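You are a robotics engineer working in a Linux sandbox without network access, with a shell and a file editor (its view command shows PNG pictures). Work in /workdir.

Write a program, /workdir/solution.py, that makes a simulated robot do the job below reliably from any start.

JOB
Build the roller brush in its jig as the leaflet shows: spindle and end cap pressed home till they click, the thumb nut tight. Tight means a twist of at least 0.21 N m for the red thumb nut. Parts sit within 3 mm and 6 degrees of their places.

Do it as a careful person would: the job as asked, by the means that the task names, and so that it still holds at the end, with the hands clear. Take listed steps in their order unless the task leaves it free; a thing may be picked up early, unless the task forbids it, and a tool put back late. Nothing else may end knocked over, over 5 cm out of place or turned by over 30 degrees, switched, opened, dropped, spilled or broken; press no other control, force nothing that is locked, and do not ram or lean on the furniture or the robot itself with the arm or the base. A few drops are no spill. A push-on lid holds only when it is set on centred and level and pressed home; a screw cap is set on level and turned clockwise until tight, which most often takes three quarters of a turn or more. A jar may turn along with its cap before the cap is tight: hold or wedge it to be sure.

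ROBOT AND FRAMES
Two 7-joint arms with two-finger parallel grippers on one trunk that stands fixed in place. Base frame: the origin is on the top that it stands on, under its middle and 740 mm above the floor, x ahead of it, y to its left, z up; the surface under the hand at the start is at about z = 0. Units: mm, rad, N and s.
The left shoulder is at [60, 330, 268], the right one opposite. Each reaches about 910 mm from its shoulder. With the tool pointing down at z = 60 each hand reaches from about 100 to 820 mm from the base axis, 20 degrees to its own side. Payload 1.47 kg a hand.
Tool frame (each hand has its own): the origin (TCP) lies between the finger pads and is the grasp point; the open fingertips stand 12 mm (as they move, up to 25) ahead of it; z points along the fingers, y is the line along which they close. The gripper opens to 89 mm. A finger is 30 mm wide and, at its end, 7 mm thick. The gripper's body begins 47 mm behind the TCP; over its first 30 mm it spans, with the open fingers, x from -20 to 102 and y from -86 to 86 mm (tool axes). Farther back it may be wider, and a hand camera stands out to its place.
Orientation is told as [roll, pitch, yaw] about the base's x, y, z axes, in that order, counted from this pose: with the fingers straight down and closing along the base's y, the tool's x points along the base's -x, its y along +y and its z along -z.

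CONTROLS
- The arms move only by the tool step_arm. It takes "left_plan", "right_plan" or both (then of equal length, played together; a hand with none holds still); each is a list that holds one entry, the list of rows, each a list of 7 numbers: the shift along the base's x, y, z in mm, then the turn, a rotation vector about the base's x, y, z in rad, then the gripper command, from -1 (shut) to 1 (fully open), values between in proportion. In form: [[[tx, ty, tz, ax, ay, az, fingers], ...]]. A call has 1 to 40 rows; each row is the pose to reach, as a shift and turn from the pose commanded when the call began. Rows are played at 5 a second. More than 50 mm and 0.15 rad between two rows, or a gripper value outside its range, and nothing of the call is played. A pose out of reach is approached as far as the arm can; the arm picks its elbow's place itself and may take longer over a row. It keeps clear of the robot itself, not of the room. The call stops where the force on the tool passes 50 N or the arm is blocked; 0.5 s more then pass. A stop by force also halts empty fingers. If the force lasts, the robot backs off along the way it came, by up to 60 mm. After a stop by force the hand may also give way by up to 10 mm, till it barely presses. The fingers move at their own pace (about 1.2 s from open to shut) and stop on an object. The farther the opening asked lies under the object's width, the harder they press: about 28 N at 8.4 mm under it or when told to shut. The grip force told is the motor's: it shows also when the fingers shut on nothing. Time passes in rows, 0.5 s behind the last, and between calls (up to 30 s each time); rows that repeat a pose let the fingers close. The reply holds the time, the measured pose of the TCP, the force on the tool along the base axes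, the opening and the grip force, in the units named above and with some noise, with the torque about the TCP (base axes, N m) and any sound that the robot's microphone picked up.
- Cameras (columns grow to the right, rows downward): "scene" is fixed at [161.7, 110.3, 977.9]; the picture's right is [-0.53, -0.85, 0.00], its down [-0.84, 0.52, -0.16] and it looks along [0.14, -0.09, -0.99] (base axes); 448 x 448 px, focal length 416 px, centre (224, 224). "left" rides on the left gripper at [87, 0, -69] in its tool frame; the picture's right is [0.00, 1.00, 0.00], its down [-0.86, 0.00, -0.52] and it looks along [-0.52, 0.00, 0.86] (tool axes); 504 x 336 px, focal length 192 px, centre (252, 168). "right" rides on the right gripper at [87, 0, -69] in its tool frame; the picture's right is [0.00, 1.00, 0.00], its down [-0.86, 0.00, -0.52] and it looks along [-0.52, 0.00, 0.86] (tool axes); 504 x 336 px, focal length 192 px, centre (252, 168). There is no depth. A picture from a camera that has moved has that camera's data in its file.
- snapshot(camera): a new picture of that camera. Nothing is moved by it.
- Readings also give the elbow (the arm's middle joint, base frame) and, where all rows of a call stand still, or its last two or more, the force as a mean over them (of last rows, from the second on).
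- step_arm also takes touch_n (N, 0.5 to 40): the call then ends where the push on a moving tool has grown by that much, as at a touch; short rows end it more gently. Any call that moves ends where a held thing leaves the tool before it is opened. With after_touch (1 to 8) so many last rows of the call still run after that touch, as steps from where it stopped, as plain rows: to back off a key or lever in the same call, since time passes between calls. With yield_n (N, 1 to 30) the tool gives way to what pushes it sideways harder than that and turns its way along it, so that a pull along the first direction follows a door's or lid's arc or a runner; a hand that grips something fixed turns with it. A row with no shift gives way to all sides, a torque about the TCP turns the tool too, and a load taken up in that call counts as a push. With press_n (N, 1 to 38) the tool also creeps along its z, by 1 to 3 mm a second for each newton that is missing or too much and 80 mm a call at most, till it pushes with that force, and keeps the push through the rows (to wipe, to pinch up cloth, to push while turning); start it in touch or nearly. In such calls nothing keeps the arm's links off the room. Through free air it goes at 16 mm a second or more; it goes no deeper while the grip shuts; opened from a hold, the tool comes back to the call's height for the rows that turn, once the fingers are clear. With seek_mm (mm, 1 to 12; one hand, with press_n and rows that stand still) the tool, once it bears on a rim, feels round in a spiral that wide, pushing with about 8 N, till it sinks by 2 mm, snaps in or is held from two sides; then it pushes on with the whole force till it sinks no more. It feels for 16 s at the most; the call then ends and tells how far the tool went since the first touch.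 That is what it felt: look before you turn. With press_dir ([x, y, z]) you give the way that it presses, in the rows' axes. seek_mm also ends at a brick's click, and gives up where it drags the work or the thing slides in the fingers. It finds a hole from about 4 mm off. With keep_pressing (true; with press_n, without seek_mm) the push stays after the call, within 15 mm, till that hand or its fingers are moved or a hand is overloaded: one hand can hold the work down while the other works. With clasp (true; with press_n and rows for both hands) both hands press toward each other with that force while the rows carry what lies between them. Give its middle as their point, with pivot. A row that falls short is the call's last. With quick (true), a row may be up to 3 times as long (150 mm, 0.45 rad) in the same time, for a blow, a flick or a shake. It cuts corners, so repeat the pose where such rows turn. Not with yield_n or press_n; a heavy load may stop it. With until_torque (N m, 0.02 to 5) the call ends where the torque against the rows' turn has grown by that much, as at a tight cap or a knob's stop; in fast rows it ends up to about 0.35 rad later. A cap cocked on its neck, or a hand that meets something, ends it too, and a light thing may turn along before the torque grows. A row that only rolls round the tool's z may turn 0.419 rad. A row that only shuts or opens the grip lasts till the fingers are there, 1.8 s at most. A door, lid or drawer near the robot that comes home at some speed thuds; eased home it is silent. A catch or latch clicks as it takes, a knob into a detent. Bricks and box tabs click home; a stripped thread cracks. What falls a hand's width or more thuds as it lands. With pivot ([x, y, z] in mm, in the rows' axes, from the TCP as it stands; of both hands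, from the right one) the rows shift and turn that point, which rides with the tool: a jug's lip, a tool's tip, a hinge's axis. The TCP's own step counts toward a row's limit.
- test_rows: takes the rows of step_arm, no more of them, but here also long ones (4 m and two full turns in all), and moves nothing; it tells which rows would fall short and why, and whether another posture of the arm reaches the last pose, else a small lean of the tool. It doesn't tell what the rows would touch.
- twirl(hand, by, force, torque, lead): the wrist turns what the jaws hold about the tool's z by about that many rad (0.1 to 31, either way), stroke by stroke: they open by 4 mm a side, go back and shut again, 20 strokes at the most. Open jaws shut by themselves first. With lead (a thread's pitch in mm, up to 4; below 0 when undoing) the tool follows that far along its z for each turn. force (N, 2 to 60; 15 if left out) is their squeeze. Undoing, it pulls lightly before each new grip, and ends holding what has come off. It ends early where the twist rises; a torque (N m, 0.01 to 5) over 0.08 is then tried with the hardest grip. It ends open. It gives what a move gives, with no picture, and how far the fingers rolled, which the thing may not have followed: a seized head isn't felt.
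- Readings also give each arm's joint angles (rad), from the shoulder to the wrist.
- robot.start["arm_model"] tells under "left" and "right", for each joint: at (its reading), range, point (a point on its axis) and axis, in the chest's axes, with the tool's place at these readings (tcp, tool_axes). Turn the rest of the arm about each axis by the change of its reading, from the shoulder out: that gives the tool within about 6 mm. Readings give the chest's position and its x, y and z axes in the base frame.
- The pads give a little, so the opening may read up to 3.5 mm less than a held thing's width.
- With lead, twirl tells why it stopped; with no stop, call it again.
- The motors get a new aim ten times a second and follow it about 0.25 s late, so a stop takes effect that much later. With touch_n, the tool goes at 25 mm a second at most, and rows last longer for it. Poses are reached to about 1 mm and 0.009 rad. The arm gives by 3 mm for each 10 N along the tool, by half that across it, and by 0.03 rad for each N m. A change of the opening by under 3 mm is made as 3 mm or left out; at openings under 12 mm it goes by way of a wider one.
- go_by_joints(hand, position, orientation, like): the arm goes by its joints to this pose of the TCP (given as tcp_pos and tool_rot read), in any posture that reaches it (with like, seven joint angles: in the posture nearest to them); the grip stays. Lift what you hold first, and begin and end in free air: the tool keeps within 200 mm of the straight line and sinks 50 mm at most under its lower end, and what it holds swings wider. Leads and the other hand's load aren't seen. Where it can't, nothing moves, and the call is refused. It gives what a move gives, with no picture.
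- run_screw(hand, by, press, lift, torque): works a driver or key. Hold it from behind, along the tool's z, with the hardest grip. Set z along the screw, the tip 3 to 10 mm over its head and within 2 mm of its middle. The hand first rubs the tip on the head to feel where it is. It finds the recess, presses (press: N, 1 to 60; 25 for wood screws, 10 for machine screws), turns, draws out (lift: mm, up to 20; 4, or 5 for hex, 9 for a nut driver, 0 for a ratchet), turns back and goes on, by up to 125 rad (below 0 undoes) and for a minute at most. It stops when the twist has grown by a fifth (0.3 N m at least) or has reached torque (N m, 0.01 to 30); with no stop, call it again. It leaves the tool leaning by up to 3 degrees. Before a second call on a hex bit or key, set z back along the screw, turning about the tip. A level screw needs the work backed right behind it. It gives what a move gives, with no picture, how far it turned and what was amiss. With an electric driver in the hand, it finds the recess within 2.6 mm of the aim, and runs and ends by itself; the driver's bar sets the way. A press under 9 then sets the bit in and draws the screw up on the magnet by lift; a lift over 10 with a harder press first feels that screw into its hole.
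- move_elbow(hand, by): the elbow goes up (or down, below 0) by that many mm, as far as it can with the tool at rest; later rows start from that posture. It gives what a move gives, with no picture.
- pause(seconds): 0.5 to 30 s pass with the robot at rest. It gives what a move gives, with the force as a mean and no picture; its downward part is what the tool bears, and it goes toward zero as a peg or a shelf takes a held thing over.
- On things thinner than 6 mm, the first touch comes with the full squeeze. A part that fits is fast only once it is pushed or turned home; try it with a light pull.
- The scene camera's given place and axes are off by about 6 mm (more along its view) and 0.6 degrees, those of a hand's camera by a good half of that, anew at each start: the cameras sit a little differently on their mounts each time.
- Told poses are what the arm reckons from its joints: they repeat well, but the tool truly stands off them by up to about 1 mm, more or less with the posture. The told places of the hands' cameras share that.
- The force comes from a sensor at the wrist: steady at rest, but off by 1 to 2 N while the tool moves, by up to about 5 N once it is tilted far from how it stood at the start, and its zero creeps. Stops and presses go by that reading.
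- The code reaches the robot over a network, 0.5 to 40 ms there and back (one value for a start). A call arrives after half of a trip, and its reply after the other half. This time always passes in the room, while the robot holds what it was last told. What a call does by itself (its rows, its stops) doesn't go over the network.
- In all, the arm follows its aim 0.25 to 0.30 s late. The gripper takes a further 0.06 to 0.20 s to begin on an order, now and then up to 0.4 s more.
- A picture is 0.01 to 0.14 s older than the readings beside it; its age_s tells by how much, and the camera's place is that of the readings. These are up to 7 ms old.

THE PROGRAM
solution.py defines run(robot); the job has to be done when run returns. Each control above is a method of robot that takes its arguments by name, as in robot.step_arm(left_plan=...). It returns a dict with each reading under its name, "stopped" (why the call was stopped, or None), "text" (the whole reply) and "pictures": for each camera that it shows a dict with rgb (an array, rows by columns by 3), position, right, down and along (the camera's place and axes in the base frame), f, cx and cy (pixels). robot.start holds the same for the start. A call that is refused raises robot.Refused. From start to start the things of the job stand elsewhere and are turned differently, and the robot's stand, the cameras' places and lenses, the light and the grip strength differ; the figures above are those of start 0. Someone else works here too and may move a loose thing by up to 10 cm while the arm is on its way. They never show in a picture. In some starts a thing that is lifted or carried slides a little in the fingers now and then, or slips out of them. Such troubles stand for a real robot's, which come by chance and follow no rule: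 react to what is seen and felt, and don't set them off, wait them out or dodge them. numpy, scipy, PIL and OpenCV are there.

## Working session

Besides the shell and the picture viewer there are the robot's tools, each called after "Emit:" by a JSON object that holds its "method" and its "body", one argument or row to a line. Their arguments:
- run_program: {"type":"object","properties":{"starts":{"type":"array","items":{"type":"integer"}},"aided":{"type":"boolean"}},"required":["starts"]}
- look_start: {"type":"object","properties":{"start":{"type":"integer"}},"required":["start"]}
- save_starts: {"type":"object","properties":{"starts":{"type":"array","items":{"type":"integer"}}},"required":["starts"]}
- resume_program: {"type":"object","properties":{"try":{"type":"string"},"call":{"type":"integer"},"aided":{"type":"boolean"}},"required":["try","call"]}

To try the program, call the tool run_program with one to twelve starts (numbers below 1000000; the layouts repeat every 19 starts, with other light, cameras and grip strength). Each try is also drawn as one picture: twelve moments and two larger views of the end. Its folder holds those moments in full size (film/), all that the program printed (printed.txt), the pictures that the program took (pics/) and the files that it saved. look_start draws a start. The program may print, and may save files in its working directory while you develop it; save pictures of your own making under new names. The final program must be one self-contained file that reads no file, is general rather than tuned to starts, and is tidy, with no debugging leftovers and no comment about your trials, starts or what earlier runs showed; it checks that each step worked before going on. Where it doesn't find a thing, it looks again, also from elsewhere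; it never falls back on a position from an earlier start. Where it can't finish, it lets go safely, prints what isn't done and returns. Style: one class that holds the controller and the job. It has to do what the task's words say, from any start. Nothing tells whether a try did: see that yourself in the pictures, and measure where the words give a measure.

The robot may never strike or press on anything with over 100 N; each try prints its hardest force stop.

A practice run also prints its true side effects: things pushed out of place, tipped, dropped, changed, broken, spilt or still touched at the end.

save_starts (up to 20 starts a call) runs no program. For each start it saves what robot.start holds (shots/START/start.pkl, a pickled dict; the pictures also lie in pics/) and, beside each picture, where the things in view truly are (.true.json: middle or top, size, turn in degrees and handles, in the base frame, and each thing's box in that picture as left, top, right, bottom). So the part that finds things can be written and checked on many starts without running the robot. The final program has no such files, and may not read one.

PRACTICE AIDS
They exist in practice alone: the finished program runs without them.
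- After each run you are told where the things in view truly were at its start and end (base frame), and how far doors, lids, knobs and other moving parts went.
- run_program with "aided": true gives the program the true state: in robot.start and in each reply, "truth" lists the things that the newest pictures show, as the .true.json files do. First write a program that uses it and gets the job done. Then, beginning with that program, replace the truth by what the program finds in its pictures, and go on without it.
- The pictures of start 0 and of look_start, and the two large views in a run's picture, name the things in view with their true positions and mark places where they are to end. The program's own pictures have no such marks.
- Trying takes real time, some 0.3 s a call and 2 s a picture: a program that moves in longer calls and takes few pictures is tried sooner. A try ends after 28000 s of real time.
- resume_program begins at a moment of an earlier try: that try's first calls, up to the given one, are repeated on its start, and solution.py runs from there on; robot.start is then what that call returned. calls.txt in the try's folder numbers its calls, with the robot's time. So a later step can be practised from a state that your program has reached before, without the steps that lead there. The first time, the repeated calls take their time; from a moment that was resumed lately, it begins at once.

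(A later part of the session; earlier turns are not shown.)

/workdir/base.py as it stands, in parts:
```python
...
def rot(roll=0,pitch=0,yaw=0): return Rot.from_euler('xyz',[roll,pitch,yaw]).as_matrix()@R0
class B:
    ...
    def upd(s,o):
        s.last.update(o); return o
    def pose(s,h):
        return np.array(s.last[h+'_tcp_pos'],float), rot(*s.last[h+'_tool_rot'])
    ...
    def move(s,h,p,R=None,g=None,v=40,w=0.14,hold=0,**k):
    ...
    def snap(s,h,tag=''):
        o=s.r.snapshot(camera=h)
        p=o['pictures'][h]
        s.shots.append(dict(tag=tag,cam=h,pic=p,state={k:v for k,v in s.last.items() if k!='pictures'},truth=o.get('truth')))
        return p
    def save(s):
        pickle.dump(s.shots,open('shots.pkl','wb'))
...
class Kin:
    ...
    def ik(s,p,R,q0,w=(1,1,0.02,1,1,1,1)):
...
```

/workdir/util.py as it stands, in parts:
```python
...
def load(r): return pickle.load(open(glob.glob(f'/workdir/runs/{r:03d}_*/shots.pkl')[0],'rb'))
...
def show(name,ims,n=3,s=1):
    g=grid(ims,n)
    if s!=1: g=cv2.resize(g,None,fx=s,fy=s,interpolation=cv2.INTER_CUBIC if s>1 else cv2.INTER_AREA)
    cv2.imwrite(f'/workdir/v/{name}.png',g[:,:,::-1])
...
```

View /workdir/v/a.png

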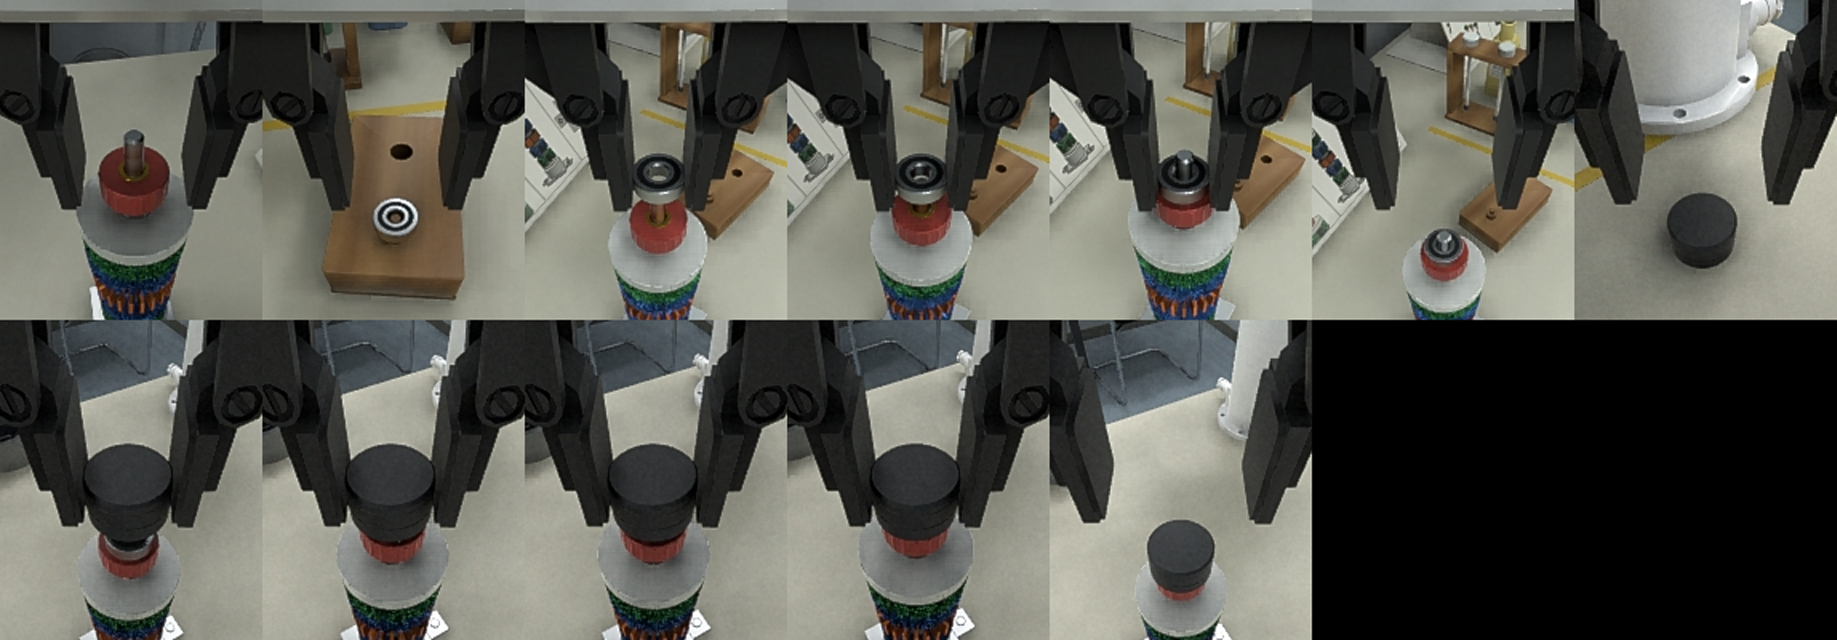

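```bash
cd /workdir; cat > e1.py <<'E'
def run(robot):
    b=B(robot)
    K={h:Kin(robot.start['arm_model'][h],np.array([0,0,268.])) for h in ('left','right')}
    def go(h,p,yaw,pitch=0):
        sg=1 if h=='right' else -1
        az=np.arctan2(p[1]+330*sg,p[0]-60)
        q=K[h].ik(np.array(p,float),rot(0,pitch,yaw),[sg*az,0,0,2,0,1,(sg*(az-yaw))%(2*np.pi)-np.pi])
        try: b.upd(robot.go_by_joints(hand=h,position=[float(v) for v in p],orientation=[0,pitch,float((yaw+np.pi)%(2*np.pi)-np.pi)],like=q.tolist()))
        except robot.Refused as e: print('REFUSED',e,h,p)
    for h in ('left','right'):
        p,_=b.pose(h); b.move(h,[p[0],p[1],360])
    go('left',[380,560,360],0.9)
    for h,sg,views in (('right',-1,[(430,-250,-0.2,0.35),(520,-100,0,0.4),(520,130,0,0.4),(330,70,0,0.3),(320,-130,-0.1,0.3)]),('left',1,[(380,560,0.9,0.3),(520,480,0.6,0.4),(520,270,0.2,0.4),(340,250,0.1,0.3)])):
        for x,y,yaw,pitch in views:
            go(h,[x,y,340],yaw,pitch); b.upd(robot.pause(seconds=0.5)); b.snap(h,'survey')
        if h=='right': go(h,[430,-330,360],-0.5)
    b.save()
E
cat base.py e1.py > solution.py
```

```text
(no output)
```

Emit:
{"method": "run_program", "body": {
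  "starts": [4,9,11],
  "aided": true
}}

```text
start 4: the program crashed; ended at 16 s after 9 calls; force stops 0; side effects: none; picture: runs/013_start4/film.png
truly, at the start (base frame, mm): guard disc middle [391.0, 324.0, 4.0], turned -33.0 degrees; green bristle ring middle [61.0, 76.0, 10.0], turned 180.0 degrees; brush spacer middle [154.0, 193.0, 5.0], turned -177.0 degrees; blue bristle ring middle [201.0, 483.0, 10.0], turned 49.0 degrees; brush spacer middle [210.0, 291.0, 5.0], turned -19.0 degrees; orange fin ring middle [480.0, 431.0, 10.0], turned -157.0 degrees; brush spacer middle [79.0, 170.0, 5.0], turned 149.0 degrees; blue bristle ring middle [172.0, 87.0, 10.0], turned 93.0 degrees; brush spacer middle [132.0, 0.0, 5.0], turned -4.0 degrees; green bristle ring middle [217.0, 392.0, 10.0], turned -31.0 degrees; guard disc middle [343.0, 74.0, 4.0], turned -11.0 degrees; ball bearing middle [323.0, -23.0, 40.0], turned -93.0 degrees; brush spindle middle [320.0, -83.0, 112.0], turned -93.0 degrees; red thumb nut middle [371.0, 199.0, 6.0], turned 30.0 degrees; black end cap middle [314.0, 159.0, 10.0], turned -91.0 degrees; dip tube middle [422.0, -200.0, 71.0], turned -90.0 degrees
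truly, at the end (base frame, mm): guard disc middle [391.0, 324.0, 4.0], turned -33.0 degrees; green bristle ring middle [61.0, 76.0, 10.0], turned 180.0 degrees; brush spacer middle [154.0, 193.0, 5.0], turned -177.0 degrees; blue bristle ring middle [201.0, 483.0, 10.0], turned 49.0 degrees; brush spacer middle [210.0, 291.0, 5.0], turned -19.0 degrees; orange fin ring middle [480.0, 431.0, 10.0], turned -157.0 degrees; brush spacer middle [79.0, 170.0, 5.0], turned 149.0 degrees; blue bristle ring middle [172.0, 87.0, 10.0], turned 93.0 degrees; brush spacer middle [132.0, 0.0, 5.0], turned -4.0 degrees; green bristle ring middle [217.0, 392.0, 10.0], turned -31.0 degrees; guard disc middle [343.0, 74.0, 4.0], turned -11.0 degrees; ball bearing middle [323.0, -23.0, 40.0], turned -93.0 degrees; brush spindle middle [320.0, -83.0, 112.0], turned -93.0 degrees; red thumb nut middle [371.0, 199.0, 6.0], turned 30.0 degrees; black end cap middle [314.0, 159.0, 10.0], turned -91.0 degrees; dip tube middle [422.0, -200.0, 71.0], turned -90.0 degrees
Traceback (most recent call last):
  File "solution.py", line 76, in run
    go(h,[x,y,340],yaw,pitch); b.upd(robot.pause(seconds=0.5)); b.snap(h,'survey')
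    ~~^^^^^^^^^^^^^^^^^^^^^^^
  File "solution.py", line 69, in go
    try: b.upd(robot.go_by_joints(hand=h,position=[float(v) for v in p],orientation=[0,pitch,float((yaw+np.pi)%(2*np.pi)-np.pi)],like=q.tolist()))
                                                                                                                                      ^^^^^^^^
AttributeError: 'NoneType' object has no attribute 'tolist'

start 9: the program crashed; ended at 15 s after 9 calls; force stops 0; side effects: none; picture: runs/013_start9/film.png
truly, at the start (base frame, mm): guard disc middle [321.0, 521.0, 4.0], turned 153.0 degrees; green bristle ring middle [108.0, 449.0, 10.0], turned -16.0 degrees; brush spacer middle [417.0, 79.0, 5.0], turned -146.0 degrees; blue bristle ring middle [197.0, 474.0, 10.0], turned 178.0 degrees; brush spacer middle [32.0, 148.0, 5.0], turned 180.0 degrees; orange fin ring middle [340.0, 434.0, 10.0], turned 173.0 degrees; brush spacer middle [283.0, -126.0, 5.0], turned 152.0 degrees; blue bristle ring middle [342.0, 174.0, 10.0], turned -5.0 degrees; brush spacer middle [150.0, 41.0, 5.0], turned -90.0 degrees; green bristle ring middle [320.0, 276.0, 10.0], turned -150.0 degrees; guard disc middle [202.0, -85.0, 4.0], turned -159.0 degrees; ball bearing middle [370.0, -5.0, 40.0], turned -90.0 degrees; brush spindle middle [370.0, -65.0, 112.0], turned -90.0 degrees; red thumb nut middle [273.0, -24.0, 6.0], turned 134.0 degrees; black end cap middle [212.0, 25.0, 10.0], turned -180.0 degrees; dip tube middle [422.0, -200.0, 71.0], turned -90.0 degrees
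truly, at the end (base frame, mm): guard disc middle [321.0, 521.0, 4.0], turned 153.0 degrees; green bristle ring middle [108.0, 449.0, 10.0], turned -16.0 degrees; brush spacer middle [417.0, 79.0, 5.0], turned -146.0 degrees; blue bristle ring middle [197.0, 474.0, 10.0], turned 178.0 degrees; brush spacer middle [32.0, 148.0, 5.0], turned 180.0 degrees; orange fin ring middle [340.0, 434.0, 10.0], turned 173.0 degrees; brush spacer middle [283.0, -126.0, 5.0], turned 152.0 degrees; blue bristle ring middle [342.0, 174.0, 10.0], turned -5.0 degrees; brush spacer middle [150.0, 41.0, 5.0], turned -90.0 degrees; green bristle ring middle [320.0, 276.0, 10.0], turned -150.0 degrees; guard disc middle [202.0, -85.0, 4.0], turned -159.0 degrees; ball bearing middle [370.0, -5.0, 40.0], turned -90.0 degrees; brush spindle middle [370.0, -65.0, 112.0], turned -90.0 degrees; red thumb nut middle [273.0, -24.0, 6.0], turned 134.0 degrees; black end cap middle [212.0, 25.0, 10.0], turned -180.0 degrees; dip tube middle [422.0, -200.0, 71.0], turned -90.0 degrees
Traceback (most recent call last):
  File "solution.py", line 76, in run
    go(h,[x,y,340],yaw,pitch); b.upd(robot.pause(seconds=0.5)); b.snap(h,'survey')
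    ~~^^^^^^^^^^^^^^^^^^^^^^^
  File "solution.py", line 69, in go
    try: b.upd(robot.go_by_joints(hand=h,position=[float(v) for v in p],orientation=[0,pitch,float((yaw+np.pi)%(2*np.pi)-np.pi)],like=q.tolist()))
                                                                                                                                      ^^^^^^^^
AttributeError: 'NoneType' object has no attribute 'tolist'

start 11: the program crashed; ended at 11 s after 9 calls; force stops 0; side effects: none; picture: runs/013_start11/film.png
truly, at the start (base frame, mm): guard disc middle [400.0, 60.0, 4.0], turned 79.0 degrees; green bristle ring middle [324.0, 281.0, 10.0], turned 65.0 degrees; brush spacer middle [69.0, -241.0, 5.0], turned -147.0 degrees; blue bristle ring middle [23.0, 183.0, 10.0], turned 2.0 degrees; brush spacer middle [261.0, -142.0, 5.0], turned -36.0 degrees; orange fin ring middle [327.0, 423.0, 10.0], turned -7.0 degrees; brush spacer middle [434.0, -236.0, 5.0], turned -82.0 degrees; blue bristle ring middle [218.0, 109.0, 10.0], turned 123.0 degrees; brush spacer middle [116.0, 60.0, 5.0], turned -26.0 degrees; green bristle ring middle [359.0, 173.0, 10.0], turned 173.0 degrees; guard disc middle [327.0, -63.0, 4.0], turned -24.0 degrees; ball bearing middle [420.0, -105.0, 40.0], turned -90.0 degrees; brush spindle middle [420.0, -165.0, 112.0], turned -90.0 degrees; red thumb nut middle [206.0, -169.0, 6.0], turned -149.0 degrees; black end cap middle [321.0, -189.0, 10.0], turned -84.0 degrees; dip tube middle [415.0, -300.0, 71.0], turned -90.0 degrees
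truly, at the end (base frame, mm): guard disc middle [400.0, 60.0, 4.0], turned 79.0 degrees; green bristle ring middle [324.0, 281.0, 10.0], turned 65.0 degrees; brush spacer middle [69.0, -241.0, 5.0], turned -147.0 degrees; blue bristle ring middle [23.0, 183.0, 10.0], turned 2.0 degrees; brush spacer middle [261.0, -142.0, 5.0], turned -36.0 degrees; orange fin ring middle [327.0, 423.0, 10.0], turned -7.0 degrees; brush spacer middle [434.0, -236.0, 5.0], turned -82.0 degrees; blue bristle ring middle [218.0, 109.0, 10.0], turned 123.0 degrees; brush spacer middle [116.0, 60.0, 5.0], turned -26.0 degrees; green bristle ring middle [359.0, 173.0, 10.0], turned 173.0 degrees; guard disc middle [327.0, -63.0, 4.0], turned -24.0 degrees; ball bearing middle [420.0, -105.0, 40.0], turned -90.0 degrees; brush spindle middle [420.0, -165.0, 112.0], turned -90.0 degrees; red thumb nut middle [206.0, -169.0, 6.0], turned -149.0 degrees; black end cap middle [321.0, -189.0, 10.0], turned -84.0 degrees; roller brush leaflet middle [604.0, 26.0, 133.0], turned -92.0 degrees
Traceback (most recent call last):
  File "solution.py", line 76, in run
    go(h,[x,y,340],yaw,pitch); b.upd(robot.pause(seconds=0.5)); b.snap(h,'survey')
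    ~~^^^^^^^^^^^^^^^^^^^^^^^
  File "solution.py", line 69, in go
    try: b.upd(robot.go_by_joints(hand=h,position=[float(v) for v in p],orientation=[0,pitch,float((yaw+np.pi)%(2*np.pi)-np.pi)],like=q.tolist()))
                                                                                                                                      ^^^^^^^^
AttributeError: 'NoneType' object has no attribute 'tolist'
```

```bash
cd /workdir; ls runs; python3 -c "
from util import *
S=load(13)+load(15)[:3]
show('a',[s['pic']['rgb'][::-1,::-1] for s in S],4,1)
"
```

```text
002_start0
003_start0
004_start0
005_start0
006_start0
007_start0
008_start0
009_start0
010_start0
011_start0
012_start0
013_start11
013_start4
013_start9Traceback (most recent call last):
  File "<string>", line 3, in <module>
    S=load(13)+load(15)[:3]
      ~~~~^^^^
  File "/workdir/util.py", line 20, in load
    def load(r): return pickle.load(open(glob.glob(f'/workdir/runs/{r:03d}_*/shots.pkl')[0],'rb'))
                                         ~~~~~~~~~~~~~~~~~~~~~~~~~~~~~~~~~~~~~~~~~~~~~~~^^^
IndexError: list index out of range
```

View /workdir/v/a.png

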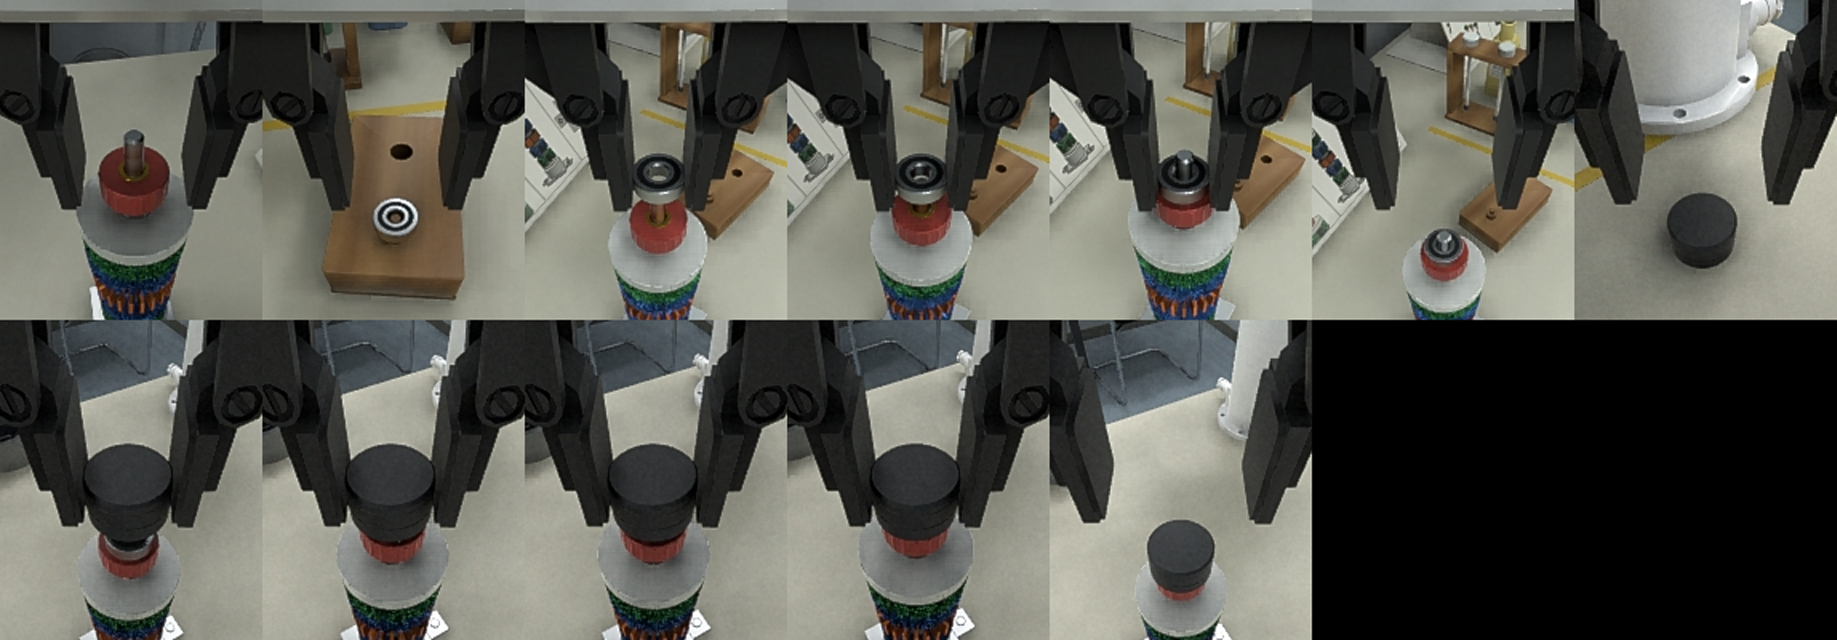

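```bash
cd /workdir && ls && cat base.py util.py cal1.py e1.py && nproc && free -g
```

```text
base.py
cal0r.npy
cal1.py
e1.py
m1.py
m2.py
pics
runs
shots
solution.py
start0
util.py
v
import numpy as np, cv2, pickle, math
from scipy.spatial.transform import Rotation as Rot
R0=np.diag([-1.,1,-1])
def rot(roll=0,pitch=0,yaw=0): return Rot.from_euler('xyz',[roll,pitch,yaw]).as_matrix()@R0
class B:
    def __init__(s,robot):
        s.r=robot; s.last=dict(robot.start); s.g={'left':1.,'right':1.}; s.shots=[]
    def upd(s,o):
        s.last.update(o); return o
    def pose(s,h):
        return np.array(s.last[h+'_tcp_pos'],float), rot(*s.last[h+'_tool_rot'])
    def step(s,h,rows,**k):
        o=s.upd(s.r.step_arm(**{h+'_plan':[[list(map(float,r)) for r in rows]]},**k))
        return o
    def move(s,h,p,R=None,g=None,v=40,w=0.14,hold=0,**k):
        if g is not None: s.g[h]=g
        p0,Ra=s.pose(h)
        if R is None: R=Ra
        d=np.array(p,float)-p0; rv=Rot.from_matrix(R@Ra.T).as_rotvec()
        n=max(1,int(np.ceil(max(np.linalg.norm(d)/v,np.linalg.norm(rv)/w))))
        rows=[[*(d*i/n),*(rv*i/n),s.g[h]] for i in range(1,n+1)]
        rows+=[rows[-1]]*hold
        o=s.step(h,rows,**k)
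        if o['stopped']: print('STOP',o['stopped'])
        return o
    def snap(s,h,tag=''):
        o=s.r.snapshot(camera=h)
        p=o['pictures'][h]
        s.shots.append(dict(tag=tag,cam=h,pic=p,state={k:v for k,v in s.last.items() if k!='pictures'},truth=o.get('truth')))
        return p
    def save(s):
        pickle.dump(s.shots,open('shots.pkl','wb'))
    def rep(s,h,tag=''):
        o=s.last
        extra=[l for l in o['text'].split('\n') if not l.startswith(('left','right','chest','time_s'))]
        print(tag,o['time_s'],o[h+'_tcp_pos'],o[h+'_tool_rot'],'F',o[h+'_ft_force'],'T',o[h+'_torque'],'w',o[h+'_grip_width'],o[h+'_grasp_force'],'|'.join(extra).replace('the force on the tool changed by as much as was asked; the commanded pose now lies on the row\'s line, as far along as the tool got','touch'))
    def fine(s,h,p,R=None,n=2):
        for i in range(n): s.move(h,p,R,hold=1)
    def grip(s,h,w):
        s.g[h]=max(-1,min(1,w/44.5-1)); s.step(h,[[0,0,0,0,0,0,s.g[h]]])
    def down(s,h,d,n=1,**k):
        return s.step(h,[[0,0,-d*(i+1)/n,0,0,0,s.g[h]] for i in range(n)],**k)
class Kin:
    def __init__(s,m,chest):
        s.at=np.array(m['at']); s.lim=np.array(m['range']); s.pt=np.array(m['point'])+chest; s.ax=np.array(m['axis']); s.ax/=np.linalg.norm(s.ax,axis=1)[:,None]
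        s.tcp=np.array(m['tcp'])+chest; s.R=np.array(m['tool_axes']).T
    def fk(s,q):
        Rs=Rot.from_rotvec(s.ax*(q-s.at)[:,None]).as_matrix(); R=np.eye(3); t=np.zeros(3); P=[];A=[]
        for i in range(7):
            P.append(R@s.pt[i]+t); A.append(R@s.ax[i]); t=t+R@(s.pt[i]-Rs[i]@s.pt[i]); R=R@Rs[i]
        return R@s.tcp+t,R@s.R,np.array(P),np.array(A)
    def ik(s,p,R,q0,w=(1,1,0.02,1,1,1,1)):
        q=np.array(q0,float); w=np.array(w)
        for i in range(60):
            t,Rt,P,A=s.fk(q); e=np.r_[(p-t)/200,Rot.from_matrix(R@Rt.T).as_rotvec()]
            if np.abs(e).max()<1e-3: return q
            Jm=np.vstack([np.cross(A,t-P).T/200,A.T])
            d=w*(Jm.T@np.linalg.solve((Jm*w)@Jm.T+1e-3*np.eye(6),e)); q=q+d/max(1,np.abs(d).max()/0.4)
            q[6]=(q[6]+np.pi)%(2*np.pi)-np.pi
            q=np.clip(q,s.lim[:,0],s.lim[:,1])
        return None
import pickle, cv2, numpy as np, json, glob
def L(s): return pickle.load(open(f'/workdir/shots/{s}/start.pkl','rb'))
def truth(s):
    out={}
    for c in ('scene','left','right'):
        for t in json.load(open(f'/workdir/shots/{s}/pics/000_{c}.true.json'))['things']:
            out[(t['name'],tuple(t['centre']))]=t
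    return list(out.values())
def ray(p,u,v):
    d=p['along']+p['right']*(u-p['cx'])/p['f']+p['down']*(v-p['cy'])/p['f']
    return p['position'],d/np.linalg.norm(d)
def tri(rs):
    A=np.zeros((3,3));b=np.zeros(3)
    for o,d in rs:
        M=np.eye(3)-np.outer(d,d);A+=M;b+=M@o
    return np.linalg.solve(A,b)
def proj(p,X):
    d=np.asarray(X,float)-p['position']; z=d@p['along']
    return np.stack([p['cx']+p['f']*(d@p['right'])/z,p['cy']+p['f']*(d@p['down'])/z],-1)
def load(r): return pickle.load(open(glob.glob(f'/workdir/runs/{r:03d}_*/shots.pkl')[0],'rb'))
def grid(ims,n):
    h=max(i.shape[0] for i in ims);w=max(i.shape[1] for i in ims)
    out=np.zeros((h*((len(ims)+n-1)//n),w*min(n,len(ims)),3),np.uint8)
    for k,i in enumerate(ims):
        if i.ndim==2: i=np.dstack([i]*3)
        out[k//n*h:k//n*h+i.shape[0],k%n*w:k%n*w+i.shape[1]]=i
    return out
def show(name,ims,n=3,s=1):
    g=grid(ims,n)
    if s!=1: g=cv2.resize(g,None,fx=s,fy=s,interpolation=cv2.INTER_CUBIC if s>1 else cv2.INTER_AREA)
    cv2.imwrite(f'/workdir/v/{name}.png',g[:,:,::-1])
def ortho(p,c,a,b,wa,wb,res=0.25):
    """resample picture on the plane through c spanned by a (right), b (down)"""
    u,v=np.meshgrid(np.arange(-wa,wa,res),np.arange(-wb,wb,res))
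    X=np.asarray(c,float)+u[...,None]*np.asarray(a,float)+v[...,None]*np.asarray(b,float)
    q=proj(p,X).astype(np.float32)
    return cv2.remap(p['rgb'],q[...,0]-0.5,q[...,1]-0.5,cv2.INTER_CUBIC)
from util import *
from base import rot,Rot
from scipy.optimize import least_squares
from scipy import ndimage as ndi
def outline(sides,r,yaw,n=48):
    """points and outward normals of a circle (sides=0) or hexagon of inradius r; yaw = direction of a corner"""
    if not sides:
        a=np.arange(n)*2*np.pi/n; N=np.stack([np.cos(a),np.sin(a)],1); return r*N,N
    a=np.repeat(yaw+np.pi/6+np.arange(6)*np.pi/3,n//6); t=np.tile(np.linspace(-.42,.42,n//6),6)*r
    N=np.stack([np.cos(a),np.sin(a)],1); T=np.stack([-N[:,1],N[:,0]],1)
    return r*N+t[:,None]*T,N
def fit(p,c,r,sides,search=9,sign=1):
    res=0.25; W=r*1.2+search+3
    im=ortho(p,c,[1,0,0],[0,1,0],W,W,res).astype(np.float32)
    g=np.log(im.mean(2)+8)
    gx=ndi.gaussian_filter(g,2,order=(0,1))/res; gy=ndi.gaussian_filter(g,2,order=(1,0))/res
    k=int(r*1.2/res)+3; best=(-1e9,)
    for yaw in (np.radians(np.arange(0,60,6)) if sides else [0]):
        P,N=outline(sides,r,yaw,96); kx=np.zeros((2*k+1,2*k+1),np.float32); ky=kx.copy()
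        ij=np.round(P/res).astype(int)+k
        np.add.at(kx,(ij[:,1],ij[:,0]),N[:,0]/96); np.add.at(ky,(ij[:,1],ij[:,0]),N[:,1]/96)
        s=sign*(cv2.matchTemplate(np.tanh(gx*4),kx,cv2.TM_CCORR)+cv2.matchTemplate(np.tanh(gy*4),ky,cv2.TM_CCORR))
        _,m,_,l=cv2.minMaxLoc(s)
        if m>best[0]: best=(m,(np.array(l)+k)*res-W,yaw)
    m,xy,yaw=best; rr=r
    lin=im.mean(2)
    for it,reach in enumerate((1.5,1.2,1.0)):
        P,N=outline(sides,rr,yaw); t=np.arange(-reach-.5,reach+.51,0.1)
        Q=(xy+P)[:,None]+t[None,:,None]*N[:,None]
        prof=ndi.map_coordinates(lin,[(Q[...,1]+W)/res,(Q[...,0]+W)/res],order=1)
        d=np.maximum(sign*ndi.gaussian_filter1d(prof,2,axis=1,order=1),0)[:,5:-5]
        w=d.max(1); d=np.maximum(d-0.5*w[:,None],0)
        e=(d*t[5:-5]).sum(1)/(d.sum(1)+1e-9); w=np.minimum(w/np.median(w),1)
        A=np.column_stack([N,np.ones(len(N)),P[:,0]*N[:,1]-P[:,1]*N[:,0]])
        ww=w.copy()
        for _ in range(4):
            x=np.linalg.lstsq(A*ww[:,None],e*ww,rcond=1e-6)[0]; ww=w/np.sqrt(1+((e-A@x)/0.15)**2)
        xy=xy+x[:2]; rr+=x[2]; yaw+=x[3]
    return np.array([c[0]+xy[0],c[1]+xy[1],c[2]]),rr,yaw,m,np.median(abs(e-A@x))
def fix(p,Rt,x):
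    q=dict(p); dR=Rt@Rot.from_rotvec(x[3:6]).as_matrix()@Rt.T
    q['position']=p['position']+Rt@x[:3]
    for k in ('right','down','along'): q[k]=dR@p[k]
    if len(x)>6: q['f']=p['f']*(1+x[6])
    return q
if __name__=='__main__':
    S=load(4); obs=[]
    for s in S[:14]:
        p=s['pic']; Rt=rot(*s['state']['right_tool_rot'])
        C=np.stack([p['right'],p['down'],p['along']],1)
        c,r,yaw,m,e=fit(p,[427,127,20],6,6)
        print(c.round(2),round(r,2),round(np.degrees(yaw),1),round(m,2),round(e,3),(Rt.T@(p['position']-s['state']['right_tcp_pos'])).round(2),(Rt.T@p['along']).round(4))
        obs.append((p,Rt,proj(p,c)))
    for n in (6,7):
        f=lambda x:np.concatenate([proj(fix(p,Rt,x[3:]),x[:3])-uv for p,Rt,uv in obs])
        r=least_squares(f,[427,127,20]+[0]*n); print(r.x.round(4),r.fun.round(2).reshape(-1,2).T)
        x=r.x
    for s in S[:14]:
        q=fix(s['pic'],rot(*s['state']['right_tool_rot']),x[3:])
        c,r,yaw,m,e=fit(q,x[:3],6,6); print(c.round(2),round(r,2),round(np.degrees(yaw),1))
    np.save('cal0r.npy',x[3:])
def run(robot):
    b=B(robot)
    K={h:Kin(robot.start['arm_model'][h],np.array([0,0,268.])) for h in ('left','right')}
    def go(h,p,yaw,pitch=0):
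        sg=1 if h=='right' else -1
        az=np.arctan2(p[1]+330*sg,p[0]-60)
        q=K[h].ik(np.array(p,float),rot(0,pitch,yaw),[sg*az,0,0,2,0,1,(sg*(az-yaw))%(2*np.pi)-np.pi])
        try: b.upd(robot.go_by_joints(hand=h,position=[float(v) for v in p],orientation=[0,pitch,float((yaw+np.pi)%(2*np.pi)-np.pi)],like=q.tolist()))
        except robot.Refused as e: print('REFUSED',e,h,p)
    for h in ('left','right'):
        p,_=b.pose(h); b.move(h,[p[0],p[1],360])
    go('left',[380,560,360],0.9)
    for h,sg,views in (('right',-1,[(430,-250,-0.2,0.35),(520,-100,0,0.4),(520,130,0,0.4),(330,70,0,0.3),(320,-130,-0.1,0.3)]),('left',1,[(380,560,0.9,0.3),(520,480,0.6,0.4),(520,270,0.2,0.4),(340,250,0.1,0.3)])):
        for x,y,yaw,pitch in views:
            go(h,[x,y,340],yaw,pitch); b.upd(robot.pause(seconds=0.5)); b.snap(h,'survey')
        if h=='right': go(h,[430,-330,360],-0.5)
    b.save()
2
               total        used        free      shared  buff/cache   available
Mem:               3           0           3           0           0           3
Swap:              0           0           0
```

```bash
cd /workdir && ls runs shots shots/0 shots/0/pics v; python3 -c "
import pickle
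s=pickle.load(open('shots/0/start.pkl','rb'))
print(s.keys())
print(s['arm_model'])
"; cat shots/0/pics/*scene.true.json | head -c 3000
```

```text
runs:
002_start0
003_start0
004_start0
005_start0
006_start0
007_start0
008_start0
009_start0
010_start0
011_start0
012_start0
013_start11
013_start4
013_start9

shots:
0
1
10
11
12
13
14
15
16
17
18
2
3
4
5
6
7
8
9

shots/0:
pics
start.pkl

shots/0/pics:
000_left.json
000_left.png
000_left.true.json
000_right.json
000_right.png
000_right.true.json
000_scene.json
000_scene.png
000_scene.true.json

v:
a.png
b.png
m0.png
m1.png
m2.png
dict_keys(['stopped', 'text', 'time_s', 'left_tcp_pos', 'left_tool_rot', 'left_ft_force', 'left_torque', 'left_grip_width', 'left_grasp_force', 'left_joint angles', 'left_elbow', 'right_tcp_pos', 'right_tool_rot', 'right_ft_force', 'right_torque', 'right_grip_width', 'right_grasp_force', 'right_joint angles', 'right_elbow', 'chest position', 'chest axes', 'pictures', 'arm_model'])
{'left': {'at': [1.45613, -0.78208, -0.77475, 2.07764, -0.51976, 1.66574, -2.3466], 'range': [[-3.05433, 3.05433], [-2.02458, 2.05949], [-3.05433, 3.05433], [-0.05236, 3.15905], [-3.05433, 3.05433], [-1.65806, 3.10669], [-3.05433, 3.05433]], 'point': [[60.0, 330.0, 0.0], [60.0, 330.0, 0.0], [36.4, 535.1, 207.9], [75.9, 512.9, 234.4], [337.6, 301.1, 334.2], [337.6, 301.1, 334.2], [391.1, 247.0, 237.3]], 'axis': [[0.0, 0.0, -1.0], [0.9934, 0.1144, 0.0], [0.0806, -0.7001, -0.7095], [0.6531, 0.5748, -0.493], [-0.6974, 0.7102, -0.0958], [0.7134, 0.7008, 0.0016], [-0.0019, -0.0003, 1.0]], 'slides': [False, False, False, False, False, False, False], 'tcp': [391.4, 247.0, 87.5], 'tool_axes': [[-1.0, -0.0007, -0.0019], [-0.0007, 1.0, 0.0003], [0.0019, 0.0003, -1.0]]}, 'right': {'at': [0.7833, -0.26337, -0.12165, 2.06891, -0.03176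, 1.335, -2.46755], 'range': [[-3.05433, 3.05433], [-2.02458, 2.05949], [-3.05433, 3.05433], [-0.05236, 3.15905], [-3.05433, 3.05433], [-1.65806, 3.10669], [-3.05433, 3.05433]], 'point': [[60.0, -330.0, 0.0], [60.0, -330.0, 0.0], [5.9, -383.8, 282.9], [46.1, -352.9, 296.5], [322.1, -135.9, 291.6], [322.1, -135.9, 291.6], [381.5, -88.5, 194.5]], 'axis': [[0.0, 0.0, 1.0], [-0.7056, 0.7086, 0.0], [-0.1845, -0.1837, 0.9655], [-0.6173, 0.7861, 0.0316], [0.76, 0.6063, -0.2343], [-0.6235, 0.7818, 0.0008], [-0.001, 0.0002, -1.0]], 'slides': [False, False, False, False, False, False, False], 'tcp': [381.3, -88.4, 44.7], 'tool_axes': [[-1.0, 0.0008, 0.001], [0.0008, 1.0, 0.0002], [-0.001, 0.0002, -1.0]]}}
{"time_s": 0.0, "things": [{"name": "guard disc", "centre": [509.0, 32.0, 4.0], "size": [54.0, 54.0, 8.0], "yaw": -91.0, "tilt": 0, "foot_top_z": [0.0, 8.0], "box": [168, 143, 191, 166]}, {"name": "green bristle ring", "centre": [210.0, -161.0, 10.0], "size": [52.0, 53.0, 20.0], "yaw": 121.0, "tilt": 0, "foot_top_z": [0.0, 20.0], "box": [304, 203, 328, 226]}, {"name": "brush spacer", "centre": [122.0, 50.0, 5.0], "size": [30.0, 30.0, 10.0], "yaw": 31.0, "tilt": 0, "foot_top_z": [0.0, 10.0], "box": [254, 289, 267, 302]}, {"name": "blue bristle ring", "centre": [432.0, -10.0, 10.0], "size": [52.0, 53.0, 20.0], "yaw": 158.0, "tilt": 0, "foot_top_z": [0.0, 20.0], "box": [199, 159, 222, 183]}, {"name": "brush spacer", "centre": [225.0, -298.0, 5.0], "size": [30.0, 30.0, 10.0], "yaw": 105.0, "tilt": 0, "foot_top_z": [0.0, 10.0], "box": [352, 173, 366, 186]}, {"name": "orange fin ring", "centre": [118.0, 208.0, 10.0], "size": [52.0, 53.0, 20.0], "yaw": -170.0, "tilt": 0, "foot_top_z": [0.0, 20.0], "box": [190, 323, 214, 348]}, {"name": "brush spacer", "centre": [267.0, 118.0, 5.0], "size":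 [30.0, 30.0, 10.0], "yaw": -105.0, "tilt": 0, "foot_top_z": [0.0, 10.0], "box": [195, 251, 208, 265]}, {"name": "blue bristle ring", "centre": [427.0, 127.0, 10.0], "size": [52.0, 53.0, 20.0], "yaw": 174.0, "tilt": 0, "foot_top_z": [0.0, 20.0], "box": [151, 191, 174, 215]}, {"name": "brush spacer", "centre": [510.0, -108.0, 5.0], "size": [30.0, 30.0, 10.0], "yaw": -174.0, "tilt": 0, "foot_top_z": [0.0, 10.0]}, {"name": "green bristle ring", "centre": [320.0, 285.0, 10.0], "size": [52.0, 53.0, 20.0], "yaw": 32.0, "tilt": 0, "foot_top_z": [0.0, 20.0], "box": [114, 265, 140, 289]}, {"name": "guard disc", "centre": [274.0, 17.0, 4.0], "size": [54.0, 54.0, 8.0], "yaw": 4.0, "tilt": 0, "foot_top_z": [0.0, 8.0], "box": [225, 221, 248, 244]}, {"name": "ball bearing", "centre": [381.0, -149.0, 40.0], "size": [22.0, 22.0, 7.0], "yaw": -103.0, "tilt": 0, "foot_top_z": [36.0, 43.0], "box": [267, 149, 277, 159]}, {"name": "brush spindle", "centre": [367.0, -207.0, 112.0], "size": [24.0, 24.0, 212.0], "yaw": -103.0, "tilt": 0, "foot_top_z": [6.0, 218.0], "box": [299, 112, 314, 134]}, {"name": "red thumb nut", "centre": [270.0, -84.0, 6.0], "size": [28.0, 28.0, 12.0], "yaw": 127.0, "tilt": 0, "foot_top_z": [0.0, 12.0], "box": [268, 205, 280, 217]}, {"name": "black end cap", "centre": [131.0, -209.0, 10.0], "size": [32.0, 32.0, 19.0], "yaw": 51.0, "tilt": 0, "foot_top_z": [0.0, 19.0], "box": [343, 225, 359, 239]}, {"name": "spindle block", "centre": [373.0, -183.0, 21.0], "size": [120.0, 70.0, 41.0], "yaw": -103.0, "tilt": 0, "foot_top_z": [0.0, 41.0], "box": [256, 135, 314, 176]}]}
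```

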